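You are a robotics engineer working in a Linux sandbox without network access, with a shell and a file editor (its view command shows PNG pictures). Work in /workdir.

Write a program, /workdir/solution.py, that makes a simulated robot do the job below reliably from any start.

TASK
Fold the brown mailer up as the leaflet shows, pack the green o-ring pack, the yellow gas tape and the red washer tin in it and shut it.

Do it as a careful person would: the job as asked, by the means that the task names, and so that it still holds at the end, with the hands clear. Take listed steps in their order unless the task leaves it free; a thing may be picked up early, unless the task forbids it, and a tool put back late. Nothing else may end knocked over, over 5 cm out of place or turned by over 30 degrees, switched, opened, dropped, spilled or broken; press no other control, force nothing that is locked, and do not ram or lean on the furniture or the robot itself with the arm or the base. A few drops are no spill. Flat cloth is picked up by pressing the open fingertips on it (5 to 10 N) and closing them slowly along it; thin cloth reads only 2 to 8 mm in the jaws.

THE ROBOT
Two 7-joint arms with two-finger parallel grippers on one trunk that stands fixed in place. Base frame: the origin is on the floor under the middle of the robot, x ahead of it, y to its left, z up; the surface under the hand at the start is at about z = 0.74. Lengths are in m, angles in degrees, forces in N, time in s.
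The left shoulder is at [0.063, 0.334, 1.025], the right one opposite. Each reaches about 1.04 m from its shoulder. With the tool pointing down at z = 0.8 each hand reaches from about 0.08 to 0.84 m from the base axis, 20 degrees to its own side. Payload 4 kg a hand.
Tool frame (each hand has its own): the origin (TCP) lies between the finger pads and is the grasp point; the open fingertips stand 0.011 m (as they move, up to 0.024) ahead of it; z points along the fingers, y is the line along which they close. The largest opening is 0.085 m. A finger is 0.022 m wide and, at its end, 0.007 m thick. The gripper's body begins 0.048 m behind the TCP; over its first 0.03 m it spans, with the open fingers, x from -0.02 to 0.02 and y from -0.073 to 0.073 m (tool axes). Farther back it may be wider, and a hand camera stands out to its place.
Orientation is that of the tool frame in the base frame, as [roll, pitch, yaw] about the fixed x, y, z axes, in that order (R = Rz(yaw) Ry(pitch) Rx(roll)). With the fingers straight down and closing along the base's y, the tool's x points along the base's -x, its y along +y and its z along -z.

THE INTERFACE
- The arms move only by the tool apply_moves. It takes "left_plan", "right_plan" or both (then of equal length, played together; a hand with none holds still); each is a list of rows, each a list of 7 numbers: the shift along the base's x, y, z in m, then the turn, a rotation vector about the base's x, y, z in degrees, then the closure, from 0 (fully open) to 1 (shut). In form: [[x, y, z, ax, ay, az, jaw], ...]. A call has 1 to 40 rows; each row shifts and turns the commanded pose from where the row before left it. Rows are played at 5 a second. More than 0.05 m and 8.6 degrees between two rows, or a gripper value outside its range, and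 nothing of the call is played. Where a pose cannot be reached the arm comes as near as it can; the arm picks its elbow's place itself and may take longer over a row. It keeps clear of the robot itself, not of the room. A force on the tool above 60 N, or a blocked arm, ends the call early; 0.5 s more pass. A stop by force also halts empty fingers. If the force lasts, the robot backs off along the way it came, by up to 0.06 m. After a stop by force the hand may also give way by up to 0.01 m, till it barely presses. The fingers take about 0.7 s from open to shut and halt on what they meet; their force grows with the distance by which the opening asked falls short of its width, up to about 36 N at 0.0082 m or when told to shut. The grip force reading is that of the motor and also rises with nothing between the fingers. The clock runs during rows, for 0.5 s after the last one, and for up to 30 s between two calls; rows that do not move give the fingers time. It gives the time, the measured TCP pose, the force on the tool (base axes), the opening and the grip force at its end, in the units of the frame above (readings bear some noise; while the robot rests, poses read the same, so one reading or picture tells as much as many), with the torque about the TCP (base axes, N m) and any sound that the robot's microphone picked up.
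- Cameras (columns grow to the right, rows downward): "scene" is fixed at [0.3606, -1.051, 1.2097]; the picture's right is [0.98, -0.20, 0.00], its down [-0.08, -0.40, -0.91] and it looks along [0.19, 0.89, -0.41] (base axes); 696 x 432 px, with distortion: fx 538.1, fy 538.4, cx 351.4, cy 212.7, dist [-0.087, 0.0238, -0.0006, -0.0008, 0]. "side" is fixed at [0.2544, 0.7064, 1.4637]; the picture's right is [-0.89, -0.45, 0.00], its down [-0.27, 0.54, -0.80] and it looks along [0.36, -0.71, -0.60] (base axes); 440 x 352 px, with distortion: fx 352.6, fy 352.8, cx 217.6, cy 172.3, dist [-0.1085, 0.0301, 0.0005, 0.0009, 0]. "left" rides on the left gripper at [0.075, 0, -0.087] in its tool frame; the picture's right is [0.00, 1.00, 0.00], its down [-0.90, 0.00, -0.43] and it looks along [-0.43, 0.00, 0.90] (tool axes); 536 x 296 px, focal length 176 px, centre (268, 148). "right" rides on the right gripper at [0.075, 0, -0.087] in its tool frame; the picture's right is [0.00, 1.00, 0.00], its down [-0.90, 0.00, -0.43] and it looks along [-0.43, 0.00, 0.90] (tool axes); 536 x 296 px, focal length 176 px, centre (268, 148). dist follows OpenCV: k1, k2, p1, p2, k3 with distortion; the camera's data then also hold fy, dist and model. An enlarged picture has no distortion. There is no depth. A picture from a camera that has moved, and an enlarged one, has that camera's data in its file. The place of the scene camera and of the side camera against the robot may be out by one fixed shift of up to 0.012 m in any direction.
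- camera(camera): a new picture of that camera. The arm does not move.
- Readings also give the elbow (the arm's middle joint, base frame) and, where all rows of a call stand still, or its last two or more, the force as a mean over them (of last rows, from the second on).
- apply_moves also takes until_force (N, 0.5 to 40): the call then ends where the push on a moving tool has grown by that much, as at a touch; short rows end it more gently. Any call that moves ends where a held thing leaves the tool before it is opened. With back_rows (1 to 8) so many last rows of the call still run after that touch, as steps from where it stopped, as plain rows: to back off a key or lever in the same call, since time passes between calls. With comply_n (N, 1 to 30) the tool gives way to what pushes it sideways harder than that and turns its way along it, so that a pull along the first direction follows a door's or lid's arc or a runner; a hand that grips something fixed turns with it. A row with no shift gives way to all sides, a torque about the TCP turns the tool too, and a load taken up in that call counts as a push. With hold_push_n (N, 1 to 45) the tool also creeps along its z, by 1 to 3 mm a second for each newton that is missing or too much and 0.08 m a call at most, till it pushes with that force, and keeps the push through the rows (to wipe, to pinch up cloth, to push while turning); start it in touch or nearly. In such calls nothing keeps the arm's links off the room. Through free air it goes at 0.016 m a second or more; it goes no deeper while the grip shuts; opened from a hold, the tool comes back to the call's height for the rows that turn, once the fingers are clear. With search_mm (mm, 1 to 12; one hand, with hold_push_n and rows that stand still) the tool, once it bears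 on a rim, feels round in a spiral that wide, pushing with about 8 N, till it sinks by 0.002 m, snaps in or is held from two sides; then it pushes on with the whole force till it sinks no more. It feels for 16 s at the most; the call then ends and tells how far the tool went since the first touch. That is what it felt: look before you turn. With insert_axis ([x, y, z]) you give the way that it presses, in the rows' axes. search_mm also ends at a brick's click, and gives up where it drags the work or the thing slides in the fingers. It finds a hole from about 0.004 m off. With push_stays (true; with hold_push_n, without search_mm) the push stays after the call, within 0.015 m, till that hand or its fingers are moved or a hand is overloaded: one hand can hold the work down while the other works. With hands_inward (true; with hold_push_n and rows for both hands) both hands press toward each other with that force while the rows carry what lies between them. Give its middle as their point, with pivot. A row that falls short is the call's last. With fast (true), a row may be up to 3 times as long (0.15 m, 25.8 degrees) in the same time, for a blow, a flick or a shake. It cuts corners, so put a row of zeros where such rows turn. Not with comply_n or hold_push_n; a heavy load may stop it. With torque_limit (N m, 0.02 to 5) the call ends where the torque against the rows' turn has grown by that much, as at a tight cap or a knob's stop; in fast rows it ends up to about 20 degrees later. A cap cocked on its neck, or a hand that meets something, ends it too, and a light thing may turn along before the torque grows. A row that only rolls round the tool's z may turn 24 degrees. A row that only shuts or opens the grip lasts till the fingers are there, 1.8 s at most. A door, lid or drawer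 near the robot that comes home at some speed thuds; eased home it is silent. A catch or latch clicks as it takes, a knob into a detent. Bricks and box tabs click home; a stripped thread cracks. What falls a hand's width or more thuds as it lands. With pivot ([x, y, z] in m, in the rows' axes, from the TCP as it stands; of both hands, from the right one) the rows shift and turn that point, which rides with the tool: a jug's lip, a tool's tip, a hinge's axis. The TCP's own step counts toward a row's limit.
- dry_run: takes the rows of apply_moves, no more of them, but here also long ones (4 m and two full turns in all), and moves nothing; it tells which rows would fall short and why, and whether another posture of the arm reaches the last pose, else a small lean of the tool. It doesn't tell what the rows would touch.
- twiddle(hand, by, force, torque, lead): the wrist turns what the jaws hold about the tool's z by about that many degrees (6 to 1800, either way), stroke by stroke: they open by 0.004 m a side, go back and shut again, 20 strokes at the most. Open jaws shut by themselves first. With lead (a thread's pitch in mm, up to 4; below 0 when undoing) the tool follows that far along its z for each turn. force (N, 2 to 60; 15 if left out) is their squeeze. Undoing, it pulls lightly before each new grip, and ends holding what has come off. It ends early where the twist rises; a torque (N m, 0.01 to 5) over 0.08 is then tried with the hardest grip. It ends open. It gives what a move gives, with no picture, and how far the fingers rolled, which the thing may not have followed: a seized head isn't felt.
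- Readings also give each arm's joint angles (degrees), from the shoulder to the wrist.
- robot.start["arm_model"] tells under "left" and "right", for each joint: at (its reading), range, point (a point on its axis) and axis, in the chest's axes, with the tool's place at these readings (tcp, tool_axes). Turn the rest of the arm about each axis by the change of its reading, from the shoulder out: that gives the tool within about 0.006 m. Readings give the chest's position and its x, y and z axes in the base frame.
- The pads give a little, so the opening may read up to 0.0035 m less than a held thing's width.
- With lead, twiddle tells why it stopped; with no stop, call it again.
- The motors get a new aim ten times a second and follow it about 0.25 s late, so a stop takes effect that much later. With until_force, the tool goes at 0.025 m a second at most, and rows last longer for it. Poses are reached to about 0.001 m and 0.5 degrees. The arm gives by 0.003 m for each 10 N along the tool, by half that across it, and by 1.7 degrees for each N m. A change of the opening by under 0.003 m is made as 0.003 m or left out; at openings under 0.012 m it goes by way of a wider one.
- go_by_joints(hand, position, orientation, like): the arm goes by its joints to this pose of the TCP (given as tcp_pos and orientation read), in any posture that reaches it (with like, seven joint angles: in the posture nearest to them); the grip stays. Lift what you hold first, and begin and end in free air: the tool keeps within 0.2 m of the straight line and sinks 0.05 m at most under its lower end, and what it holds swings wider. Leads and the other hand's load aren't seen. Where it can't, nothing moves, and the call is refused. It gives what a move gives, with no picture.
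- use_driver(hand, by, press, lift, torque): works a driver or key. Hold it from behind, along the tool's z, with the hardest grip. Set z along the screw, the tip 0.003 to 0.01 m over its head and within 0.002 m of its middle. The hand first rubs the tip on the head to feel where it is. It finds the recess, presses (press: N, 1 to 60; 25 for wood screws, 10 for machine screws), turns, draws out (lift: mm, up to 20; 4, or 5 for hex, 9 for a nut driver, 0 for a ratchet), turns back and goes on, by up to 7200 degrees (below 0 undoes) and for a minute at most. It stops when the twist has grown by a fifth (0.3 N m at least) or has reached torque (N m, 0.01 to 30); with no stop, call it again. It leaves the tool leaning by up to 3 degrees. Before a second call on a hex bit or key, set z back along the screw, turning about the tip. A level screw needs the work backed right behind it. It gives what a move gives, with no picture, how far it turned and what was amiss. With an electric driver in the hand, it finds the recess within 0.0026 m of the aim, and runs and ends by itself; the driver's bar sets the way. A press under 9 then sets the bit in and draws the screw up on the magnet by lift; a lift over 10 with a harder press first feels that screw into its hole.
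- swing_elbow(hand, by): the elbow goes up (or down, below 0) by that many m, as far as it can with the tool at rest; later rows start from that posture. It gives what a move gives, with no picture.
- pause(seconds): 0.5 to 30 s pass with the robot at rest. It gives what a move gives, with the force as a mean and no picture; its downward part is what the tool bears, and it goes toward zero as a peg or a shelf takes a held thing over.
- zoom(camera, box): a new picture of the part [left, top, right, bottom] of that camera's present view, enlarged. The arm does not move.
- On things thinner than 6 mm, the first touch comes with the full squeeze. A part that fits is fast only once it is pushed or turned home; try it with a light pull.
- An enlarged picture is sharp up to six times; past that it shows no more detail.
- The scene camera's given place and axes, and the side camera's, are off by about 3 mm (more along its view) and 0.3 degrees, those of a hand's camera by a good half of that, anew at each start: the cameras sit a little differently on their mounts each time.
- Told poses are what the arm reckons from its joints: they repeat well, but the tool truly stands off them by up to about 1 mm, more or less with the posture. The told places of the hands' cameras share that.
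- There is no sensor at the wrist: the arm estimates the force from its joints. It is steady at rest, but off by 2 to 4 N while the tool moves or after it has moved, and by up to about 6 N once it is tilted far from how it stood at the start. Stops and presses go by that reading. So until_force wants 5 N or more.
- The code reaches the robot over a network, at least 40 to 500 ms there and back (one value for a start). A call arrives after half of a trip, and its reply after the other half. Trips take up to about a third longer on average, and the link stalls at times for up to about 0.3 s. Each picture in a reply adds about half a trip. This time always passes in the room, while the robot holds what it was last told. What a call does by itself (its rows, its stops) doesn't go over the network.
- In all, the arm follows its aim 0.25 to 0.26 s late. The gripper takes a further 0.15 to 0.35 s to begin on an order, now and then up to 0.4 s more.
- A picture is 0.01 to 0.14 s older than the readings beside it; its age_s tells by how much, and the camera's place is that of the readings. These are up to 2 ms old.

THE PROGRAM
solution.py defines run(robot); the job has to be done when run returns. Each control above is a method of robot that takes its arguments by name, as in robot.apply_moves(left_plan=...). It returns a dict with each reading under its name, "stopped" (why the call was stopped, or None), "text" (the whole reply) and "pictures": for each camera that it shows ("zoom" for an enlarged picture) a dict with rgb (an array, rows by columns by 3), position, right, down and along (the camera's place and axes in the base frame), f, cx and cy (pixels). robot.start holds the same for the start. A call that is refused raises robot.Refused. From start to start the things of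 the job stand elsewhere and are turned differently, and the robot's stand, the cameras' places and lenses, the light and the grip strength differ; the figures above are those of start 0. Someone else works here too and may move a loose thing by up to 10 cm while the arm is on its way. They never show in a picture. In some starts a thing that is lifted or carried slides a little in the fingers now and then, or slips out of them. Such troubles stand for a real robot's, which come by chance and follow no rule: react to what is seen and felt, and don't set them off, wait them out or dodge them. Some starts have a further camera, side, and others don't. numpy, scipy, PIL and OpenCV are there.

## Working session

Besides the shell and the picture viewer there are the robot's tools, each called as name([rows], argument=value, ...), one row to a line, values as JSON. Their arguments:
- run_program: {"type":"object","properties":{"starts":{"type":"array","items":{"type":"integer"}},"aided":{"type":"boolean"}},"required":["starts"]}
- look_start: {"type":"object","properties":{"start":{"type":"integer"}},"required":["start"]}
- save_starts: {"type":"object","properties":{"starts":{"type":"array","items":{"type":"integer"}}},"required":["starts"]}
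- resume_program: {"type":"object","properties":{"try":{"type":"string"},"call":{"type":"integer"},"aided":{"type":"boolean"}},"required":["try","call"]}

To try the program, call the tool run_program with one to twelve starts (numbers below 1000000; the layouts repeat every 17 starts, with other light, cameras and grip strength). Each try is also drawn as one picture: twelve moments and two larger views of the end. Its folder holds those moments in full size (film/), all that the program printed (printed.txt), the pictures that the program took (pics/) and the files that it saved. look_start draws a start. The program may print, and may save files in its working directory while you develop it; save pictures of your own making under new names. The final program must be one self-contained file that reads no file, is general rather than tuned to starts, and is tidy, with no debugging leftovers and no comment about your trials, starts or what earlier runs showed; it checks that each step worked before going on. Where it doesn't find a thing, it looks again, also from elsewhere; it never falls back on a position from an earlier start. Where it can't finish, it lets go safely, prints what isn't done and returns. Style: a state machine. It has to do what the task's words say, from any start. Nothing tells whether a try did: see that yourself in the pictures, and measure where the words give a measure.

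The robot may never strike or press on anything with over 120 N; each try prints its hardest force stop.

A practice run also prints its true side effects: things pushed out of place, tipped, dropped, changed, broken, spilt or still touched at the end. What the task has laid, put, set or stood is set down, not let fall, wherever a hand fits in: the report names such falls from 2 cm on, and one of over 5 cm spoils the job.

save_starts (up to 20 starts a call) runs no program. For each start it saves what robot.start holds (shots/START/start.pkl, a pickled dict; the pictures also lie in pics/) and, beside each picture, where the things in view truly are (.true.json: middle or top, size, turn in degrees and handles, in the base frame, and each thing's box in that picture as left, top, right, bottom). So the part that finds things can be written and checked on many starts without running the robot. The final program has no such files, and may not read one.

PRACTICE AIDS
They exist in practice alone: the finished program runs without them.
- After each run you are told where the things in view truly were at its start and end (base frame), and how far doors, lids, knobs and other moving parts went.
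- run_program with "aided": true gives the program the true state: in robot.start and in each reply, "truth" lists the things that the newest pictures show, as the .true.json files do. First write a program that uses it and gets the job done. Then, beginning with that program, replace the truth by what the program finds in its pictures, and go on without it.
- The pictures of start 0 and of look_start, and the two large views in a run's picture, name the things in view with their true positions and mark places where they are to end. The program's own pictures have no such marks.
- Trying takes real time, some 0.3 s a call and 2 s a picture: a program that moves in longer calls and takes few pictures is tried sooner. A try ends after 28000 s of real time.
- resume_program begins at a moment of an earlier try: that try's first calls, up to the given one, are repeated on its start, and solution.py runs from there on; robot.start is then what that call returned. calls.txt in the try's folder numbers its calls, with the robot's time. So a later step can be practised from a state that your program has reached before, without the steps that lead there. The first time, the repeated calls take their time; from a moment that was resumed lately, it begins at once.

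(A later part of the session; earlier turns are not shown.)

```bash
cd /workdir; cat src/c_vision.py
```

```text
# ----------------------------------------------------------------------------------- seeing

DIRECTIONS = 16
CHANCE = 0.4
MOUNT_SPREAD = vec(1.5, 1.5, 2.0, 0.17, 0.17, 0.17)


def blur(image, sigma):
    return cv2.GaussianBlur(image, (0, 0), sigma)


def disc(diameter):
    return cv2.getStructuringElement(cv2.MORPH_ELLIPSE, (int(diameter) | 1,) * 2)


class View:
    """A picture of a hand's camera. mount is that camera's error of place and aim as far as
    it is known; blockers are balls (x, y, z, radius) that stand for the hands in view."""

    def __init__(self, side, picture, mount, blockers):
        self.side, self.mount, self.blockers = side, mount, blockers
        self.logs = np.log(np.asarray(picture["rgb"], np.float32) + 12)
        self.height, self.width = self.logs.shape[:2]
        self.eye = 1000 * np.array(picture["position"], float)
        self.axes = nearest_rotation(np.c_[picture["right"], picture["down"], picture["along"]])
        self.focal, self.centre = picture["f"], vec(picture["cx"], picture["cy"]) - 0.5
        self.edges = self.scale = None

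    def project(self, points):
        seen = ((points - self.eye) @ self.axes - self.mount[:3]) @ turn(self.mount[3:], 1)
        return self.centre + self.focal * seen[..., :2] / np.maximum(seen[..., 2:], 1)

    def clear(self, points):
        """Which of the points are in the picture and not behind a hand."""
        pixels = self.project(points)
        inside = np.all((pixels > 4) & (pixels < (self.width - 5, self.height - 5)), 1)
        sight, balls = points - self.eye, self.blockers[:, :3] - self.eye
        share = np.clip(sight @ balls.T / np.sum(sight ** 2, 1)[:, None], 0, 1)
        apart = np.linalg.norm(share[..., None] * sight[:, None] - balls, axis=2)
        return inside & np.all(apart > self.blockers[:, 3], 1)

    def find_edges(self, target):
        """How strong an edge or a line each pixel shows, for each direction."""
        self.scale = self.focal / ((target - self.eye) @ self.axes[:, 2])
        across = max(0.9, 1.2 * self.scale)
        ys, xs = np.mgrid[-12:13, -12:13]
        red, green, blue = cv2.split(self.logs)
        channels = ((red + green + blue) / 3 / 0.05, ((red + green) / 2 - blue) / 0.05)
        self.edges = np.zeros((DIRECTIONS, self.height, self.width), np.float32)
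        for k, (c, s) in enumerate(zip(*cos_sin(np.arange(DIRECTIONS) * 180 / DIRECTIONS))):
            n, t = (ys * c - xs * s) / across, (xs * c + ys * s) / (3.3 * across)
            bell = np.exp(-(n ** 2 + t ** 2) / 2)
            line = (n ** 2 - np.sum(n ** 2 * bell) / bell.sum()) * bell
            for kernel in (n * bell, line):
                kernel = (2 * kernel / np.abs(kernel).sum()).astype(np.float32)
                self.edges[k] += sum(cv2.filter2D(channel, -1, kernel) ** 2 for channel in channels)

    def edge_votes(self, pixels, directions, smooth=False):
        """From 0 to 1, how well edges of these directions show at these pixels."""
        layer = np.round(np.arctan2(directions[..., 1], directions[..., 0]) / np.pi * DIRECTIONS)
        xs = np.clip(pixels[..., 0], 0, self.width - 1)
        ys = np.clip(pixels[..., 1], 0, self.height - 1) + layer % DIRECTIONS * self.height
        strength = cv2.remap(self.edges.reshape(-1, self.width), np.atleast_2d(xs).astype(np.float32),
                             np.atleast_2d(ys).astype(np.float32), cv2.INTER_LINEAR)
        return strength / (1 + strength)

    def from_above(self, grid, height):
        """The picture's log colours on a level grid (xs, ys), and where it shows that grid."""
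        points = np.dstack([*np.meshgrid(*grid, indexing="ij"),
                            np.full((len(grid[0]), len(grid[1])), TABLE + height)])
        pixels = self.project(points).astype(np.float32)
        shown = np.all((pixels > 0) & (pixels < (self.width - 1, self.height - 1)), 2)
        return cv2.remap(self.logs, pixels, None, cv2.INTER_LINEAR), shown


def visible_marks(mailer, view, names=None):
    """Panels and blank points of the marks that view shows, their pixels and directions."""
    panels, points, along = mailer.marks_seen_from(view.eye)
    base = mailer.locate(panels, points)
    pixels = view.project(base)
    directions = view.project(mailer.locate(panels, points + along)) - pixels
    keep = view.clear(base) & (np.linalg.norm(directions, axis=1) > 0.3 * view.scale)
    if names is not None:
        keep &= np.isin(panels, [NAMES.index(name) for name in names])
    return panels[keep], points[keep], pixels[keep], unit(directions[keep])


def support(mailer, views, names=None):
    """The votes of all visible marks (of the named panels) for this state of the mailer."""
    votes = [np.zeros(0)]
    for view in views:
        _, _, pixels, directions = visible_marks(mailer, view, names)
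        if len(pixels):
            votes.append(view.edge_votes(pixels, directions)[0])
    return np.concatenate(votes)


def search_place(mailer, views, reach, swing, names=None):
    """The mailer where its edges show best, up to reach and swing from where it was."""
    spacing = max(2.0, reach / 20)
    shifts = np.arange(-reach, reach + 0.1, spacing)
    shifts = np.stack(np.meshgrid(shifts, shifts, 0.0), -1).reshape(-1, 1, 3)
    best = []
    for dyaw in np.arange(-swing, swing + 0.1, spacing / 2):
        turned, score = mailer.changed((0, 0, dyaw)), np.zeros(len(shifts))
        for view in views:
            panels, points, _, directions = visible_marks(turned, view, names)
            if len(panels):
                pixels = view.project(turned.locate(panels, points) + shifts)
                score += np.sum(view.edge_votes(pixels, directions) - CHANCE, 1)
        best.append((score.max(), *shifts[score.argmax(), 0, :2], dyaw))
    return mailer.changed(max(best)[1:])


def hanging_on(name):
    """This panel and all that it carries."""
    names = [name]
    for other, panel in PANELS.items():
        if panel.parent in names:
            names.append(other)
    return names


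def search_bend(mailer, views, name, low, high):
    """The mailer with this crease bent as it shows best."""
    angles = np.arange(low, high + 0.1, 2.0)
    scores = [np.sum(support(mailer.changed(bends={name: angle}), views, hanging_on(name)) - CHANCE)
              for angle in angles]
    return mailer.changed(bends={name: angles[np.argmax(scores)]})


def nearest_edges(mailer, view, reach):
    """For the visible marks: how far (mm) the picture's edge lies beside each, and how surely."""
    panels, points, pixels, directions = visible_marks(mailer, view)
    normals = directions @ np.array([[0, 1.0], [-1, 0]])
    if not len(panels):
        return panels, points, normals, np.zeros(0), np.zeros(0)
    offsets, spacing = np.linspace(-reach, reach, 25, retstep=True)
    votes = view.edge_votes(pixels[:, None] + normals[:, None] * offsets[:, None] * view.scale,
                            directions[:, None])
    left, middle, right = votes[:, :-2], votes[:, 1:-1], votes[:, 2:]
    worth = middle * (middle > left) * (middle >= right) * np.exp(-(offsets[1:-1] / reach) ** 2)
    pick = np.arange(len(votes)), worth.argmax(1)
    between = (right - left)[pick] / np.maximum(2 * (2 * middle - left - right)[pick], 1e-9)
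    found = offsets[1:-1][pick[1]] + spacing * np.clip(between, -0.5, 0.5)
    return panels, points, normals, found, worth[pick] ** 2


def refine(mailer, views, names=(), mounts=()):
    """Fits the place, the named bends and the given mounts (in place) to the edges in view."""
    def beside(state, view, panels, points, normals):
        return np.sum(view.project(state.locate(panels, points)) * normals, 1) / view.scale

    names, free = list(names), 3 + len(names)
    for reach in (5.0, 4.0, 3.0, 2.5, 2.5):
        rows, misses, weights = [], [], []
        nudged = [mailer.changed(0.1 * axis) for axis in np.eye(3)]
        nudged += [mailer.changed(bends={name: mailer.bends[name] + 0.1}) for name in names]
        for view in views:
            *marks, found, sure = nearest_edges(mailer, view, reach)
            now = beside(mailer, view, *marks)
            columns = [beside(state, view, *marks) - now for state in nudged]
            for mount in mounts:
                for k in range(6):
                    mount[k] += 0.1
                    columns.append(beside(mailer, view, *marks) - now)
                    mount[k] -= 0.1
            rows.append(10 * np.array(columns).T)
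            misses.append(found)
            weights.append(sure)
        rows, misses, weights = np.vstack(rows), np.concatenate(misses), np.concatenate(weights)
        stiffness = np.concatenate([np.full(free, 0.02), *[(2 / MOUNT_SPREAD) ** 2 for _ in mounts]])
        pull = stiffness * np.concatenate([np.zeros(free), *mounts])
        change = np.zeros(len(stiffness))
        for _ in range(4):
            weighted = rows.T * weights / (1 + ((misses - rows @ change) / (0.3 * reach)) ** 2)
            change = np.linalg.solve(weighted @ rows + np.diag(stiffness), weighted @ misses - pull)
        mailer = mailer.changed(change[:3], {n: mailer.bends[n] + d for n, d in zip(names, change[3:])})
        for mount, part in zip(mounts, change[free:].reshape(-1, 6)):
            mount += part
    return mailer


def track(mailer, views, unsure, fixed):
    """The mailer as views show it, and how well. unsure has the ranges of newly bent creases;
    the fixed ones cannot move any more."""
    loose = {name for crease in unsure for name in hanging_on(crease)}
    steady = [name for name in NAMES if name not in loose]
    free = [name for name in NAMES if name in unsure or (mailer.bends[name] and name not in fixed)]
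    fits = []
    for reach, swing in ((20, 5), (110, 24)):
        fit = search_place(mailer, views, reach, swing, steady)
        fit = refine(search_place(fit, views, 8, 2, steady), views)
        for name in free:
            if name in unsure:
                fit = search_bend(fit, views, name, *unsure[name])
        fit = refine(fit, views, free)
        fits.append((fit, support(fit, views).mean()))
        if fits[-1][1] > 0.6:
            break
    return max(fits, key=lambda f: f[1])


def tints(logs, shown):
    """Redness, yellowness and lightness against the table's wood."""
    red, green, blue = cv2.split(logs)
    values = np.dstack([red - green, green - blue, green])
    lit = shown & (green > np.log(70)) & (red > green) & (green > blue + 0.1)
    return cv2.split(values - np.median(values[lit if lit.any() else ...].reshape(-1, 3), 0))


def brownish(redness, yellowness, lightness):
    """Wood or card."""
    return (np.abs(redness) < 0.22) & (np.abs(redness + yellowness + 0.05) < 0.35) & (lightness > -1.0)


TABLE_GRID = np.arange(100, 1100, 4.0), np.arange(-760, 760, 4.0)


def footprint(place, grid):
    """The flat blank at place as a mask on a level grid."""
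    mask = np.zeros((len(grid[0]), len(grid[1])), np.uint8)
    for panel in PANELS.values():
        cells = (place.to_base(panel.outline)[:, :2] - (grid[0][0], grid[1][0])) / np.diff(grid[0][:2])
        cv2.fillConvexPoly(mask, np.int32(16 * cells[:, ::-1]), 1, shift=4)
    return mask


def distinctness(mailer, views):
    """How many more of its edges show for this place of the mailer than for places beside it."""
    beside = [support(mailer.changed((dx, dy, 0)), views) for dx in (-8, 8) for dy in (-8, 8)]
    return np.sum(support(mailer, views) - CHANCE) - np.sum(np.concatenate(beside) - CHANCE) / 4


def find_blank(views):
    """The flat blank, by its card being greyer than the wood and then by its edges."""
    greyer = 0
    for view in views:
        logs, shown = view.from_above(TABLE_GRID, CARD)
        redness, yellowness, lightness = tints(logs, shown)
        brown = (shown & brownish(redness, yellowness, lightness)).astype(np.float32)
        colour = yellowness + redness / 2
        around = blur(colour * brown, 15) / (blur(brown, 15) + 1e-3)
        greyer += np.where(brown > 0, np.clip(around - colour, -0.06, 0.06),
                           -0.03 * (shown & (lightness > -1.3))).astype(np.float32)
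    cells = (4.0 * np.arange(-84, 85),) * 2
    within_reach = np.hypot(*np.meshgrid(*TABLE_GRID, indexing="ij")) < 850
    guesses = []
    for yaw in range(-180, 180, 3):
        inside = footprint(Place(0, 0, yaw), cells).astype(np.float32)
        score = cv2.filter2D(greyer, -1, inside - blur(inside, 4), borderType=cv2.BORDER_CONSTANT)
        i, j = np.unravel_index(np.argmax(score * within_reach), score.shape)
        guesses.append((score[i, j], TABLE_GRID[0][i], TABLE_GRID[1][j], yaw))
    places = []
    for _, *numbers in sorted(guesses, reverse=True):
        place = Place(*numbers)
        if len(places) < 4 and all(np.any(np.abs(place.offset_to(p)) > (40, 40, 10)) for p in places):
            places.append(place)
    for view in views:
        view.find_edges(places[0].origin)
    fits = [refine(search_place(Mailer(place), views, 10, 3), views) for place in places]
    return max(fits, key=lambda mailer: distinctness(mailer, views))


def table_map(views):
    """Masks on TABLE_GRID: where there is bare wood or card, and where something else was seen."""
    bare, seen = False, False
    for view in views:
        logs, shown = view.from_above(TABLE_GRID, 0)
        redness, yellowness, lightness = tints(logs, shown)
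        bare = bare | (shown & brownish(redness, yellowness, lightness))
        seen = seen | (shown & (lightness > -1.0))
    bare = cv2.morphologyEx(bare.astype(np.uint8), cv2.MORPH_CLOSE, disc(7)) > 0
    return bare, seen & ~bare


Good = namedtuple("Good", "length width height tint")
GOODS = {
    "green o-ring pack": Good(70, 44, 16, lambda red, yellow: (yellow / 2 - red) * (red < -0.15)),
    "yellow gas tape": Good(52, 52, 17, lambda red, yellow: (yellow - 0.15) * (np.abs(red) < 0.25)),
    "red washer tin": Good(48, 48, 16, lambda red, yellow: (red - yellow / 2) * (yellow < 0.15)),
}
PACK, TAPE, TIN = GOODS


def rim(name):
    """The outline of one of the goods from above, in its own frame."""
    good = GOODS[name]
    if good.length > good.width:
        return np.array([(1, 1, 0), (-1, 1, 0), (-1, -1, 0), (1, -1, 0)]) * vec(*good[:3]) / 2
    return np.c_[(*cos_sin(np.arange(0, 360, 15)), np.zeros(24))] * good.width / 2


GOODS_GRID = np.arange(200, 1000, 2.0), np.arange(-720, 720, 2.0)


def blobs(tint):
    """Outlines of the patches of a tint on GOODS_GRID; fainter ones too, as glare pales it."""
    for least in (0.35, 0.2, 0.11):
        mask = cv2.morphologyEx((tint > least).astype(np.uint8), cv2.MORPH_CLOSE, disc(5))
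        for contour in cv2.findContours(mask, cv2.RETR_LIST, cv2.CHAIN_APPROX_SIMPLE)[0]:
            if cv2.contourArea(contour) < 600:
                cv2.drawContours(mask, [contour], 0, 1, -1)
        mask = cv2.morphologyEx(mask, cv2.MORPH_OPEN, disc(9))
        for contour in cv2.findContours(mask, cv2.RETR_EXTERNAL, cv2.CHAIN_APPROX_SIMPLE)[0]:
            left, top, width, height = cv2.boundingRect(contour)
            if np.sum(tint[top:top + height, left:left + width] > 0.35) > 20:
                yield cv2.convexHull(np.float32(contour[:, 0, ::-1] * 2 + [axis[0] for axis in GOODS_GRID]))


def find_good(name, view, floor=0.0):
    """How well (0 to 1) and where view shows one of the goods lying at the height floor."""
    good, middle = GOODS[name], floor + GOODS[name].height / 2
    logs, shown = view.from_above(GOODS_GRID, middle)
    redness, yellowness, lightness = tints(logs, shown)
    best = 0.0, None
    for blob in blobs(good.tint(redness, yellowness) * (shown & (lightness > -1.9))):
        moments = cv2.moments(blob)
        if not 0.4 < moments["m00"] / (good.length * good.width) < 2.2:
            continue
        for yaw in range(0, 180, 2) if good.length > good.width else (0,):
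            place = Place(moments["m10"] / moments["m00"], moments["m01"] / moments["m00"], yaw)
            solid = np.vstack([place.to_base(rim(name) + h * Z) for h in (floor, floor + good.height)])
            sight = solid - view.eye
            shadow = view.eye + sight * (TABLE + middle - view.eye[2]) / sight[:, 2:]
            shadow = cv2.convexHull(np.float32(shadow[:, :2]))
            shared = cv2.intersectConvexConvex(blob, shadow)[0]
            match = shared / (moments["m00"] + cv2.contourArea(shadow) - shared)
            if good.length == good.width:
                # The rim may be dark or of another colour, but the far edge is the top's.
                away = unit((place.origin - view.eye)[:2])
                place = place.moved(*(np.max(blob @ away) + 0.5 - np.max(shadow @ away)) * away, 0)
            if match > best[0]:
                best = match, place
    return best
```

```bash
cd /workdir; cat src/d_rig.py
```

```text
# -------------------------------------------------------------------------------- the robot

OPEN = 85.0
Pose = namedtuple("Pose", "pos rot gap")


def tip_reach(gap):
    """How far the fingertips stand ahead of the TCP at this opening."""
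    return np.sqrt(57.0 ** 2 - (gap / 2 - 5.3) ** 2) - 32.75


def attitude(lean_to, lean, camera):
    """Fingers down with the camera at azimuth camera, the wrist then leant towards lean_to."""
    return turn(turn(Z, lean_to) @ Y, lean) @ turn(Z, camera + 180) @ np.diag([-1.0, 1, -1])


def tip_pose(place, side, point, rot, gap=0.0, finger=0, end=BACK):
    """Pose with the fingertips at point: their middle, or the inner edge of finger +1 or -1
    along the tool's y. Point and rot are mirrored for the left side and for the front end."""
    mirror = np.diag([side, end, 1.0])
    tcp = np.asarray(point, float) - rot @ vec(0, finger * gap / 2, tip_reach(gap))
    return Pose(place.to_base(mirror @ tcp),
                place.axes @ mirror @ rot @ np.diag([1.0, side * end, 1.0]), gap)


def raised(pose, height):
    return pose._replace(pos=pose.pos + height * Z)


class Arm:
    """Kinematics of one arm, to choose postures and to tell what is within reach."""

    def __init__(self, model, chest):
        self.zero = np.array(model["at"])
        self.low, self.high = np.array(model["range"]).T + [[2], [-2]]
        self.points = 1000 * np.array(model["point"]) + chest
        self.axes = unit(np.array(model["axis"]))
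        self.cross = np.array([np.cross(np.eye(3), axis) for axis in self.axes])
        self.tcp = 1000 * np.array(model["tcp"]) + chest
        self.tool = nearest_rotation(np.array(model["tool_axes"]).T)

    def forward(self, joints):
        rot, shift, points, axes = np.eye(3), np.zeros(3), [], []
        for point, axis, cross, c, s in zip(self.points, self.axes, self.cross,
                                            *cos_sin(joints - self.zero)):
            points.append(rot @ point + shift)
            axes.append(rot @ axis)
            bend = np.eye(3) + s * cross + (1 - c) * cross @ cross
            shift, rot = shift + rot @ (point - bend @ point), rot @ bend
        return rot @ self.tcp + shift, rot @ self.tool, np.array(points), np.array(axes)

    def wrist(self, pose):
        """Where the wrist is in that pose, from the shoulder."""
        return pose.pos - 310 * pose.rot[:, 2] - self.points[1]

    def drawn_in(self, pose):
        """That pose, moved level towards the shoulder if it would stretch the arm out."""
        wrist = self.wrist(pose)
        excess = np.hypot(*wrist[:2]) - np.sqrt(max(715 ** 2 - wrist[2] ** 2, 0))
        return pose._replace(pos=pose.pos - max(excess, 0) * unit(wrist * (1, 1, 0)))

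    def solve(self, pose, joints, rounds=60, elbow_up=1.0):
        """Joint angles near joints for pose; also the miss and the elbow's height."""
        joints = np.array(joints, float)
        for k in range(rounds):
            tcp, rot, points, axes = self.forward(joints)
            miss = np.r_[(pose.pos - tcp) / 1000, 0.3 * np.radians(turn_between(rot, pose.rot))]
            jacobian = np.r_[np.cross(axes, tcp - points).T / 1000, 0.3 * axes.T]
            inverse = jacobian.T @ np.linalg.inv(jacobian @ jacobian.T + 1e-4 * np.eye(6))
            wish = np.r_[np.cross(axes[:3], points[3] - points[:3])[:, 2] / 1000, np.zeros(4)]
            wish = elbow_up * wish + 0.6 * (np.exp((self.low - joints) / 8) - np.exp((joints - self.high) / 8))
            wish -= inverse @ (jacobian @ wish)
            change = np.degrees(inverse @ miss + wish * (0.5 if k < rounds - 8 else 0))
            change *= min(1, 15 / max(np.abs(change).max(), 1e-9))
            joints = np.clip(joints + change, self.low, self.high)
        return joints, 1000 * np.linalg.norm(miss), points[3, 2]

    def posture(self, pose, flipped=False):
        """The best joint angles for pose, with the wrist bent the usual or the other way."""
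        wrist = self.wrist(pose)
        heading = np.degrees(np.arctan2(wrist[1], wrist[0])) * self.axes[0, 2]
        found = []
        for roll in (-100, 0, 100):
            for twist, bend in ((110, -60), (-110, -60)) if flipped else ((0, 70), (0, -40)):
                joints, miss, elbow = self.solve(pose, [heading, 30, 0, 90, twist, bend, roll])
                room = min(np.minimum(joints - self.low, self.high - joints).min(), 28)
                cost = miss - elbow / 500 - room / 50 + 2 * ((joints[5] < 0) != flipped)
                found.append((cost, joints, miss))
        return min(found, key=lambda f: f[0])[1:]


class Rig:
    """Both arms and their cameras."""

    def __init__(self, robot):
        self.robot, self.reading = robot, robot.start
        chest = 1000 * np.array(robot.start["chest position"])
        self.arms = {s: Arm(robot.start["arm_model"][HAND[s]], chest) for s in SIDES}
        self.aim = {s: self.pose(s) for s in SIDES}
        self.mounts = {s: np.zeros(6) for s in SIDES}
        self.clicks = 0
        self.lenses = {s: self.lens(s) for s in SIDES}

    def call(self, name, **arguments):
        try:
            reply = getattr(self.robot, name)(**arguments)
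        except self.robot.Refused as refusal:
            raise Setback(f"{name} was refused: {refusal}") from None
        if "left_tcp_pos" in reply:
            self.reading = reply
        self.clicks += "".join(re.findall(r"heard: .*", reply["text"])).count("click")
        return reply

    def read(self, side, name):
        return np.array(self.reading[f"{HAND[side]}_{name}"], float)

    def gap(self, side):
        return 1000 * float(self.read(side, "finger_gap"))

    def pose(self, side):
        rot = Rotation.from_euler("xyz", self.read(side, "orientation"), degrees=True)
        return Pose(1000 * self.read(side, "tcp_pos"), rot.as_matrix(), self.gap(side))

    def lag(self, side):
        """How far the tool stands off its aim, which tells what pushes on it."""
        return self.pose(side).pos - self.aim[side].pos

    def settle(self, side):
        self.aim[side] = self.pose(side)._replace(gap=self.aim[side].gap)

    def hover(self, poses):
        """Brings hands (side: pose) to rest in free air, where an aim that was lost under load shows."""
        for _ in range(2):
            self.move_both({side: [pose] for side, pose in poses.items()}, rest=2)
            astray = [side for side, pose in poses.items() if np.linalg.norm(self.lag(side)) > 1.5
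                      or np.linalg.norm(turn_between(self.pose(side).rot, pose.rot)) > 1]
            if not astray:
                break
            for side in astray:
                self.settle(side)

    def interpolate(self, paths, step, swing):
        """The paths of the hands, in step with each other, cut into one pose per row."""
        rows = {side: [] for side in paths}
        last = {side: self.aim[side] for side in paths}
        for goals in zip(*paths.values()):
            ways = [(side, goal, last[side], turn_between(last[side].rot, goal.rot))
                    for side, goal in zip(paths, goals)]
            count = int(np.ceil(max(max(np.linalg.norm(goal.pos - start.pos) / step,
                                        np.linalg.norm(spin) / swing, 0.5)
                                    for _, goal, start, spin in ways) - 1e-6))
            for side, goal, start, spin in ways:
                rows[side] += [Pose(start.pos + t * (goal.pos - start.pos), turn(spin, t) @ start.rot,
                                    start.gap + t * (goal.gap - start.gap))
                               for t in np.arange(1, count + 1) / count]
                last[side] = goal
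        return rows

    def plan(self, side, poses):
        rows, last = [], self.aim[side]
        for pose in poses:
            rows.append([*((pose.pos - last.pos) / 1000), *turn_between(last.rot, pose.rot),
                         np.clip(1 - pose.gap / OPEN, 0, 1)])
            last = pose
        return np.array(rows).tolist()

    def move_both(self, paths, step=40.0, swing=8.0, rest=1, carrying=False, **options):
        """Plays the paths (side: poses). A flap that slides out of the fingers stops a call
        as a lost load does; unless the hand is carrying, the rest of the path is then played."""
        rows = {side: poses + poses[-1:] * rest
                for side, poses in self.interpolate(paths, step, swing).items()}
        while any(rows.values()):
            reply = self.call("apply_moves", **options,
                              **{HAND[s] + "_plan": self.plan(s, rows[s][:40]) for s in rows})
            stop, row = reply["stopped"], re.search(r"stopped in row (\d+)", reply["text"])
            short = np.array(re.findall(r"short by ([\d.]+) m and ([\d.]+)", reply["text"]), float)
            played = max(int(row.group(1)), 1) if stop and row else 40
            for side, poses in rows.items():
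                self.aim[side] = poses[:played][-1]
                if stop or short.size or "hold_push_n" in options:
                    self.settle(side)
            if short.size and np.any(short > (0.01, 4)):
                raise Setback("a pose was out of reach")
            if stop and "by as much as was asked" in stop:
                return
            if stop and (carrying or "left the tool" not in stop):
                raise Setback(stop)
            rows = {s: poses[played - bool(stop):] for s, poses in rows.items()}
            if stop or short.size:
                rows = self.interpolate(rows, step, swing)

    def move(self, side, poses, **options):
        self.move_both({side: poses}, **options)

    def grip(self, side, gap, rest=4, **options):
        self.move(side, [self.aim[side]._replace(gap=gap)], rest=rest, **options)

    def jump(self, side, pose, joints):
        """Goes by the joints, through free air, to pose in the posture nearest to joints."""
        angles = Rotation.from_matrix(pose.rot).as_euler("xyz", degrees=True)
        reply = self.call("go_by_joints", hand=HAND[side], position=(pose.pos / 1000).tolist(),
                          orientation=angles.tolist(), like=np.asarray(joints).tolist())
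        self.settle(side)
        if reply["stopped"]:
            raise Setback(reply["stopped"])

    def blockers(self):
        """Balls (x, y, z, radius) that cover both hands."""
        balls = []
        for side in SIDES:
            pos, rot, gap = self.pose(side)
            tip, half = tip_reach(gap), gap / 2
            own = [(0, 0, z, 46) for z in range(-95, -340, -40)] + [(0, 0, -62, 30)]
            for s in (1, -1):
                own += [(0, s * (half + 4), tip - back, 16) for back in (8, 20, 32)]
                own += [(0, s * (half + 16), tip - 52, 23), (0, s * (half / 2 + 32), -56, 28)]
            own = np.array(own, float)
            balls.append(np.c_[pos + own[:, :3] @ rot.T, own[:, 3]])
        return np.vstack(balls)

    def view(self, side, around=None):
        """A new picture of that hand's camera, enlarged to the points around if given."""
        if around is None:
            picture = self.call("camera", camera=HAND[side])["pictures"][HAND[side]]
        else:
            lens, (pos, rot, _) = self.lenses[side], self.pose(side)
            seen = ((around - pos) @ rot - lens.eye) @ lens.axes
            pixels = lens.centre + lens.focal * seen[:, :2] / np.maximum(seen[:, 2:], 20)
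            size = vec(lens.width, lens.height)
            low, high = np.clip(pixels.min(0) - 10, 0, size), np.clip(pixels.max(0) + 10, 0, size)
            half = size / 2 * np.clip(np.max((high - low) / size), 0.25, 1)
            middle = np.clip((low + high) / 2, half, size - half)
            box = [int(x) for x in (*(middle - half), *(middle + half))]
            picture = self.call("zoom", camera=HAND[side], box=box)["pictures"]["zoom"]
        return View(side, picture, self.mounts[side], self.blockers())

    def lens(self, side):
        """That hand's camera in the frame of its tool."""
        lens, (pos, rot, _) = self.view(side), self.pose(side)
        lens.eye, lens.axes = (lens.eye - pos) @ rot, rot.T @ lens.axes
        return lens
```

```bash
cd /workdir; sed -n 1,500p src/e_job.py
```

```text
# ---------------------------------------------------------------------------------- the job

BASE = Place(0, 0, 0)
HOME = Place(530, 0, -90)
BENCH = Place(538, 0, -89)
PARK = {s: Pose(vec(440, -300 * s, 1020), attitude(0, 0, 180), 0.0) for s in SIDES}
LOOKOUT = {s: Pose(vec(395, -260 * s, 1145), attitude(180, 15, 180), 0.0) for s in SIDES}
LOOKOUT_SHIFTS = ((0, 0, 0), (90, 0, 0), (0, 130, -40), (60, -90, -60))
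CELLS = np.dstack([*np.meshgrid(*TABLE_GRID, indexing="ij"),
                   np.full([len(axis) for axis in TABLE_GRID], TABLE)])


def lookout(side, shift):
    return LOOKOUT[side]._replace(pos=LOOKOUT[side].pos + vec(1, -side, 1) * shift)


def room_around(mask):
    """For each cell of TABLE_GRID the distance to the nearest one in mask."""
    return 4.0 * cv2.distanceTransform((~mask).astype(np.uint8), cv2.DIST_L2, 5)


def cell_of(place):
    return tuple(np.abs(axis - value).argmin() for axis, value in zip(TABLE_GRID, (place.x, place.y)))


def is_near(place, goal):
    return np.all(np.abs(place.offset_to(goal)) < (7, 10, 2.5))


def radius_of(name):
    return np.linalg.norm(rim(name), axis=1).max()


def work_zone():
    """Where the hands come down low while they fold the mailer at HOME."""
    u, v, _ = np.abs(HOME.from_base(CELLS)).transpose(2, 0, 1)
    return ((u < 380) & (v < 75)) | ((u < 290) & (v < 150)) | (footprint(HOME, TABLE_GRID) > 0)


def way_home(place, clutter):
    """Where to drag the blank next on its way HOME past the clutter, and all that this way sweeps."""
    ways = []
    spin = wrap(HOME.yaw - place.yaw)
    for dx, dy in ((0, 0), (0, -40), (-30, -80), (0, 40)):
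        for by in (spin, spin - 360 * np.sign(spin)):
            pivot = Place(HOME.x + dx, HOME.y + dy, place.yaw)
            stops = [pivot.moved(0, 0, angle) for angle in steps(0, by, 60)] + [HOME]
            if np.linalg.norm(pivot.origin - place.origin) > 30 and (abs(by) > 45 or dx or dy):
                stops.insert(0, pivot)
            swept = 0
            for last, stop in zip([place] + stops, stops):
                for share in np.linspace(0, 1, 16):
                    swept |= footprint(last.moved(*(share * last.offset_to(stop))), TABLE_GRID)
            near = np.sum(clutter & (room_around(swept > 0) < 25))
            stop = next((stop for stop in stops if not is_near(place, stop)), HOME)
            ways.append((near + abs(by) / 10 + np.hypot(dx, dy) / 10, stop, swept > 0))
    return min(ways, key=lambda way: way[0])[1:]


def ear_axes(wall, ear):
    """For the right back ear: the directions out along it, up its wall and off its inner face."""
    (cw, sw), (ce, se) = cos_sin(wall), cos_sin(ear)
    inward = vec(0, -sw, cw)
    return X * ce + inward * se, vec(0, cw, sw), inward * ce - X * se


def flap_sweep(angle, radius, shut):
    """Where the pad of a finger, or the middle of both if shut, is when it bends a flap by angle:
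    beyond the crease, and off the panel."""
    c, s = cos_sin(angle)
    return radius * c + HALF * s, radius * s - HALF * c + np.interp(angle, (75, 105), (-7, 7 * shut))


EAR_ROOT = vec(95, 59, HALF)
LID_HINGE = vec(0, 60.5, 70.4)
LID_GRIP = 8
WING_GRIP, WING_HEIGHT = attitude(0, 80, 180), 76
BERTHS = {PACK: (0, -23), TAPE: (20, 29), TIN: (-22, 29)}


class Job:
    """The state machine. Each state does one step, checks it and returns the next state."""

    def __init__(self, robot):
        self.rig = Rig(robot)
        self.mailer = None
        self.unsure = {}
        self.goods = {}
        self.bare = self.clutter = None
        self.tries = Counter()
        self.fixed = []
        self.packed = []
        self.load = None
        self.floor_hand = None
        self.interrupted = None

    def attempt(self, what, most):
        """Counts a try at something, and tells which one it is."""
        self.tries[what] += 1
        if self.tries[what] > most:
            raise GiveUp(f"could not {what}")
        return self.tries[what]

    def step(self, state):
        try:
            return state()
        except Setback as setback:
            print(f"Setback in {state.__name__}: {setback}")
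            if state != self.recover:
                self.interrupted = state
            return self.recover

    def recover(self):
        """Frees the hands and looks again, before the interrupted state is taken up anew."""
        self.attempt("get over the setbacks", 16)
        self.let_go()
        if self.interrupted in (self.survey, self.make_room, self.calibrate):
            return self.survey
        self.look()
        self.square_up(0.6)
        return self.interrupted

    def let_go(self):
        """Puts a load back, backs both hands out of whatever they were doing and parks them."""
        rig = self.rig
        for side in SIDES:
            rig.settle(side)
        if self.load:
            (name, side, grip), self.load = self.load, None
            if rig.gap(side) > rig.aim[side].gap + 1.5:
                high = raised(rig.aim[side], max(TABLE + 115 - rig.aim[side].pos[2], 0))
                self.carry(name, side, [high, raised(grip, 110)], step=20)
                self.set_down(name, side, grip)
        for side in sorted(SIDES, key=lambda s: s == self.floor_hand):
            pos, rot, gap = rig.aim[side]
            if pos[2] < TABLE + 230:
                if side != self.floor_hand and gap + 1.5 < rig.gap(side):
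                    gap = min(rig.gap(side) + 14, OPEN)
                    rig.grip(side, gap)
                back = pos - 70 * rot[:, 2] + 5 * Z
                rig.move(side, [rig.arms[side].drawn_in(Pose(point, rot, gap))
                                for point in (back, vec(*back[:2], TABLE + 240))], step=15)
        self.floor_hand = None
        self.park(*SIDES)

    def undone(self):
        """The parts of the job that are still open."""
        parts = [] if all(f"{hand} inner" in self.fixed for hand in HAND.values()) else ["folding the mailer"]
        return parts + [f"packing the {name}" for name in GOODS if name not in self.packed] + ["shutting it"]

    # ---- moves and looks that all states share

    def tip(self, side, point, rot, gap=0.0, finger=0, end=BACK):
        return tip_pose(self.mailer.place, side, point, rot, gap, finger, end)

    def reorient(self, side, pose, flipped=False):
        """At the parking place, takes up the posture from which a straight move leads to pose."""
        rig, arm = self.rig, self.rig.arms[side]
        if np.linalg.norm(rig.aim[side].pos - PARK[side].pos) > 3:
            rig.move(side, [rig.aim[side]._replace(pos=PARK[side].pos)], rest=0)
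        ready = pose._replace(pos=PARK[side].pos)
        joints = arm.solve(ready, arm.posture(pose, flipped)[0])[0]
        if np.abs(joints - rig.read(side, "joint angles")).max() > 25:
            rig.jump(side, ready, joints)
        rig.hover({side: ready})

    def park(self, *sides):
        for side in sides:
            aim = self.rig.aim[side]
            if (np.linalg.norm(aim.pos - PARK[side].pos) > 1 or aim.gap > 0
                    or np.linalg.norm(turn_between(aim.rot, PARK[side].rot)) > 1):
                self.reorient(side, PARK[side])

    def close_views(self, sides=SIDES):
        rots, shifts = self.mailer.frames()
        outline = np.vstack([panel.outline @ rot.T + shift
                             for panel, rot, shift in zip(PANELS.values(), rots, shifts)])
        views = [self.rig.view(side, outline) for side in sides]
        for view in views:
            view.find_edges(self.mailer.place.origin)
        return views

    def expect(self, name, bend, low, high):
        """Notes how a crease should come out of a step, and how it might."""
        self.mailer.bends[name], self.unsure[name] = bend, (low, high)

    def look(self, sides=SIDES):
        """Parks these hands and measures the mailer anew with their cameras."""
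        self.park(*sides)
        mailer, quality = track(self.mailer, self.close_views(sides), self.unsure, self.fixed)
        if quality < 0.5:
            self.rig.hover({s: LOOKOUT[s] for s in sides})
            mailer, quality = track(self.mailer, self.close_views(sides), self.unsure, self.fixed)
        if quality < 0.45:
            raise Setback("the mailer is not to be seen")
        self.mailer = mailer
        self.note(f"look {quality:.2f}")
        self.unsure = {}

    def hold_floor(self, side, spot, camera, gap, force):
        """Presses that hand's fingertips on the floor panel and leaves them there."""
        def over(height):
            return self.tip(side, (*spot, CARD + height), attitude(0, 0, camera), gap)

        self.reorient(side, over(100))
        self.rig.move(side, [over(170), over(100)])
        self.look([-side])
        self.rig.move(side, [over(100), over(5)])
        self.floor_hand = side
        self.rig.move(side, [self.rig.aim[side]], rest=6, hold_push_n=force, push_stays=True)
        self.note("hold", side)

    def let_go_of_floor(self, side):
        self.rig.settle(side)
        self.rig.move(side, [raised(self.rig.aim[side], 170)])
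        self.floor_hand = None

    def square_up(self, slack=1.5):
        """Slides the mailer back to BENCH, if it has strayed too far from there."""
        for _ in range(3):
            if np.all(np.abs(self.mailer.place.offset_to(BENCH)) < slack * vec(14, 20, 3.5)):
                return
            if "right inner" in self.fixed and self.opening() > 70:
                self.tow(BENCH)
            elif max(self.mailer.bends[f"{hand} outer"] for hand in HAND.values()) < 7:
                self.park(*SIDES)
                self.drag(BENCH, 150)
            else:
                return
            self.look()

    def drag(self, goal, spread):
        """Presses both hands' fingertips on the flat card, at u = +-spread, and slides it to goal."""
        rig, start = self.rig, self.mailer.place
        way = start.offset_to(goal)
        hands = Place(start.x, start.y, -90 - way[2] / 2) if abs(wrap(start.yaw + 90)) > 15 else start

        def press(side, share, height=0.0):
            return tip_pose(hands.moved(*(share * way)), side, (spread, 0, CARD + height),
                            attitude(0, 0, 255))

        rig.move_both({s: [press(s, 0, 130), press(s, 0, 4)] for s in SIDES})
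        rig.move_both({s: [rig.aim[s]] for s in SIDES}, rest=8, hold_push_n=8)
        depth = {s: rig.aim[s].pos[2] - press(s, 0).pos[2] for s in SIDES}
        give = 5 / (np.hypot(*way[:2]) + spread * np.radians(abs(way[2])))
        rig.move_both({s: [press(s, share, depth[s]) for share in steps(0, 1 + give, 0.1)]
                       for s in SIDES}, step=12, swing=5, rest=2, hold_push_n=8)
        rig.move_both({s: [press(s, 1, depth[s]), press(s, 1, 130)] for s in SIDES})
        self.mailer = self.mailer.changed(way)
        self.note("drag")

    def astride_wall(self, place, back, gap):
        """The right hand's pose astride the finished right wall, or drawn back from there."""
        rot = attitude(270, 20, 270)
        return tip_pose(place, RIGHT, vec(94.5, -25, 42) - back * rot[:, 2], rot, gap)

    def hold_wall(self):
        rig, place = self.rig, self.mailer.place
        self.reorient(RIGHT, self.astride_wall(place, 100, 44))
        rig.move(RIGHT, [self.astride_wall(place, back, 44) for back in (170, 50)], rest=0)
        rig.move(RIGHT, [self.astride_wall(place, 0, 44)], step=10, until_force=12)
        rig.grip(RIGHT, 0, rest=5)
        if not 7 < rig.gap(RIGHT) < 13:
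            raise Setback("the side wall is not between the fingers")

    def let_go_of_wall(self):
        self.rig.grip(RIGHT, 30)
        self.rig.move(RIGHT, [self.astride_wall(self.mailer.place, 170, 30)])

    def tow(self, goal):
        """Slides the mailer to goal by its finished right wall."""
        start, way = self.mailer.place, self.mailer.place.offset_to(goal)
        self.hold_wall()
        self.rig.move(RIGHT, [self.astride_wall(start.moved(*(share * way)), 0, 0.0)
                              for share in steps(0, 1, 0.25)], step=12, swing=4, rest=2)
        self.mailer = self.mailer.changed(way)
        self.note("towed")
        self.let_go_of_wall()

    # ---- finding things and making room

    def survey(self):
        """Finds the blank and the goods, from further places if need be."""
        self.goods = {}
        for shift in LOOKOUT_SHIFTS:
            self.rig.hover({s: lookout(s, shift) for s in SIDES})
            views = [self.rig.view(side) for side in SIDES]
            self.mailer = find_blank(views)
            self.bare, self.clutter = table_map(views)
            for name in GOODS:
                match, place = max((find_good(name, view) for view in views), key=lambda f: f[0])
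                if match > 0.65:
                    self.goods[name] = place
            self.note(f"distinct {distinctness(self.mailer, views):.0f}")
            if distinctness(self.mailer, views) > 50 and len(self.goods) == len(GOODS):
                return self.make_room
        raise Setback("the blank or one of the goods is not to be seen")

    def make_room(self):
        """Moves one of the goods out of the way of the blank and the hands, or else the blank."""
        clutter = self.clutter & (CELLS[..., 0] > 460)
        for place in self.goods.values():
            clutter &= np.linalg.norm(CELLS - place.origin, axis=2) > 60
        stop, swept = way_home(self.mailer.place, clutter)
        room = room_around(swept | work_zone())
        for name, place in self.goods.items():
            if room[cell_of(place)] < radius_of(name) + 5:
                self.attempt(f"move the {name} aside", 5)
                self.put_aside(name, room)
                self.park(*SIDES)
                return self.survey
        if is_near(self.mailer.place, HOME):
            return self.calibrate
        self.attempt("square the blank to the robot", 16)
        self.drag(stop, 115)
        return self.survey

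    def calibrate(self):
        """Looks at the flat blank from opposite sides to learn how the cameras are mounted."""
        self.park(*SIDES)
        views = self.close_views()
        for side in SIDES:
            across = tip_pose(HOME, side, (170, 100, 300), attitude(0, 0, 90))
            self.reorient(side, across)
            self.rig.move(side, [across], rest=2)
            views += self.close_views([side])
        self.mailer = refine(search_place(self.mailer, views, 10, 2), views)
        if support(self.mailer, views).mean() < 0.45:
            return self.survey
        self.mailer = refine(self.mailer, views, mounts=list(self.rig.mounts.values()))
        return self.lift_ears

    # ---- handling the goods

    def reachable(self, side, poses):
        """Whether the arm reaches the first pose, and from that posture comes close to the others."""
        arm = self.rig.arms[side]
        joints, miss = arm.posture(poses[0])
        if miss > 1.5:
            return False
        for last, pose in zip(poses, poses[1:]):
            spin = turn_between(last.rot, pose.rot)
            for share in (0.25, 0.5, 0.75, 1):
                between = Pose(last.pos + share * (pose.pos - last.pos), turn(spin, share) @ last.rot, 0)
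                joints, miss, _ = arm.solve(between, joints, 20, elbow_up=0.1)
                if miss > 10:
                    return False
        return True

    def choose_grip(self, name, side, leans, widths, onward):
        """The handiest grip on one of the goods from which onward(grip) can be reached."""
        place, good = self.goods[name], GOODS[name]
        others = [(other.origin, radius_of(n)) for n, other in self.goods.items() if n != name]
        options = []
        for width in widths:
            if name == PACK:
                headings = place.yaw + 90 * (width == good.length) + vec(0, 180)
            else:
                headings = np.arange(0, 360, 20)
            for heading in headings:
                frame = Place(place.x, place.y, heading)
                fingers = frame.to_base([(0, s * (width / 2 + 13), 0) for s in (1, -1)])
                room = min([12] + [np.linalg.norm(fingers - p, axis=1).min() - r - 12 for p, r in others])
                for lean in leans:
                    grip = tip_pose(frame, RIGHT, (0, 0, 3.5 + abs(lean) / 8), attitude(0, lean, 0), width)
                    cost = abs(wrap(heading - 180)) / 30 + 20 * leans.index(lean) - 3 * room
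                    options.append((cost, len(options), grip))
        for _, _, grip in sorted(options):
            if self.reachable(side, [raised(grip, 70), grip, *onward(grip)]):
                return grip
        return None

    def pick(self, name, side, leans, widths, onward):
        """Looks at one of the goods from close above, grips it and returns that grip."""
        rig = self.rig
        for _ in range(4):
            grip, believed = self.choose_grip(name, side, leans, widths, onward), self.goods[name]
            if grip is None:
                return None
            wide = min(grip.gap + 18, OPEN)
            self.reorient(side, raised(grip, 70)._replace(gap=OPEN))
            rig.move(side, [rig.arms[side].drawn_in(raised(grip, 160)._replace(gap=OPEN))], rest=0)
            for height in (70, 32):
                rig.move(side, [raised(grip, height)._replace(gap=OPEN)], rest=2)
                match, place = find_good(name, rig.view(side))
                self.note(f"{name} {match:.2f}")
                if match < 0.6:
                    raise Setback(f"the {name} is not where it was")
                self.goods[name] = place
                off = believed.offset_to(place)
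                off[2] = wrap(2 * off[2]) / 2
                if np.hypot(*off[:2]) > 20 or abs(off[2]) > 15:
                    rig.move(side, [rig.arms[side].drawn_in(raised(rig.aim[side], 100))])
                    break
                grip = Pose(grip.pos + vec(*off[:2], 0), turn(Z, off[2]) @ grip.rot, grip.gap)
                believed = place
            else:
                rig.move(side, [raised(grip, 24)._replace(gap=wide)], rest=2)
                rig.move(side, [grip._replace(gap=wide)], step=6, until_force=12)
                if rig.pose(side).pos[2] > grip.pos[2] + 3:
                    raise Setback(f"a finger came down on the {name}")
                rig.grip(side, grip.gap - 5, rest=5)
                self.load = name, side, grip
                self.note("gripped", side)
                return grip
        raise Setback(f"the {name} does not stay in its place")

    def carry(self, name, side, poses, **options):
        """Moves the hand that holds one of the goods, and checks that it still does."""
        gap = self.rig.aim[side].gap
        self.rig.move(side, [pose._replace(gap=gap) for pose in poses], carrying=True, **options)
        self.note("carried", side)
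        if self.rig.gap(side) < gap + 1.5:
            raise Setback(f"the {name} is not in the hand")

    def set_down(self, name, side, pose):
        """Lowers one of the goods till it rests on something, at pose, and releases it."""
        rig = self.rig
        self.carry(name, side, [raised(pose, 24)], step=15, until_force=12)
        if rig.pose(side).pos[2] < pose.pos[2] + 28:
            self.carry(name, side, [raised(pose, -2)], step=4, until_force=6)
        if rig.pose(side).pos[2] > pose.pos[2] + 20:
            raise Setback(f"something is in the way of the {name}")
        rig.grip(side, min(pose.gap + 7, OPEN))
        self.load = None
        self.note("set down", side)

    def put_aside(self, name, room):
        """Moves one of the goods, just above the table, to the nearest place with enough room."""
        place, size = self.goods[name], radius_of(name)
        side = RIGHT if place.y < 0 else LEFT
        reach = np.linalg.norm((CELLS - self.rig.arms[side].points[1])[..., :2], axis=2)
        lack = (np.maximum(size + 25 - room, 0) + 3 * np.maximum(size + 20 - room_around(~self.bare), 0)
                + np.maximum(np.abs(reach - 520) - 130, 0) + np.maximum(side * CELLS[..., 1] + 150, 0))
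        for other, there in self.goods.items():
            if other != name:
                lack += 2 * np.maximum(size + radius_of(other) + 35
                                       - np.linalg.norm(CELLS - there.origin, axis=2), 0)
        cost = 10 * lack + np.linalg.norm(CELLS - place.origin, axis=2)
        spot = CELLS[np.unravel_index(cost.argmin(), cost.shape)]

        def onward(grip):
            return [raised(grip, 22), raised(grip._replace(pos=grip.pos + spot - self.goods[name].origin), 22)]

        grip = self.pick(name, side, (0, 18, -18), {GOODS[name].width, GOODS[name].length}, onward)
        if grip is None:
            raise GiveUp(f"the {name} is out of reach")
        way = onward(grip)
        self.carry(name, side, way[:1], step=10)
        self.carry(name, side, way[1:], step=25)
        self.set_down(name, side, raised(way[1], -22))
        self.rig.move(side, [raised(self.rig.aim[side], 120)])
        self.goods[name] = Place(*spot[:2], self.goods[name].yaw)

    # ---- folding the tray

    def pad_lift(self, side, end, hinge, edge, v, top, camera):
        """Bends a panel that lies flat up by top: the pad of the outer, open finger presses on
        its cut edge, towards the crease at u = hinge, and takes it along by friction."""
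        rig = self.rig
        outer = np.sign(attitude(0, 0, camera)[0, 1])

        def pad(u, w, lean=5):
            return self.tip(side, (u, v, w), attitude(0, lean, camera), OPEN, outer, end)

        def swung(angle, radius):
            c, s = np.multiply(cos_sin(angle), np.interp(angle, (20, 58), (1, 0.9)))
            return pad(hinge + radius * c, table + radius * s, np.interp(angle, (8, 45), (5, 28)))

        self.reorient(side, pad(edge + 6, 80))
        rig.move(side, [pad(edge + 6, 80), pad(edge + 6, 6)])
        rig.move(side, [pad(edge + 6, -4)], step=2, rest=0, until_force=5)
        table = rig.pose(side).pos[2] - pad(0, 0).pos[2] - 0.2
        rig.move(side, [pad(edge + 6, table), pad(edge - 5, table)], step=3)
        self.note(f"preload {table:.1f}", side)
        radius = edge - hinge - 5
        along = side * self.mailer.place.axes[:, 0]
        self.mailer = self.mailer.changed((rig.lag(side) @ along - 5) * along)
        rig.move(side, [swung(angle, radius) for angle in (0, 2, 4, 6, 8, 10, *steps(10, top, 4))])
        self.note("lifted", side)
        rig.move(side, [swung(top, 1.1 * radius + 17), swung(top - 25, 1.1 * radius + 40)], step=15)
        rig.move(side, [raised(rig.aim[side], 40)], rest=0)

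    def lift_ears(self):
        """Bends the right ears up a little: they are the handles of the front and back walls."""
        bends = self.mailer.bends
        ends = [end for end in (BACK, FRONT)
                if bends[f"{END[end]} wall"] < 20 and bends[f"right {END[end]} ear"] < 22]
        if not ends:
            return self.raise_walls
        self.attempt("lift the ears off the table", 4)
        self.square_up()
        self.hold_floor(LEFT, (20, 0), 90, OPEN, 25)
        for end in ends:
            self.expect(f"right {END[end]} ear", 36, 0, 70)
            self.pad_lift(RIGHT, end, 95, 150, 88, 77, 90 * end)
        self.let_go_of_floor(LEFT)
        self.look()
        return self.lift_ears
```

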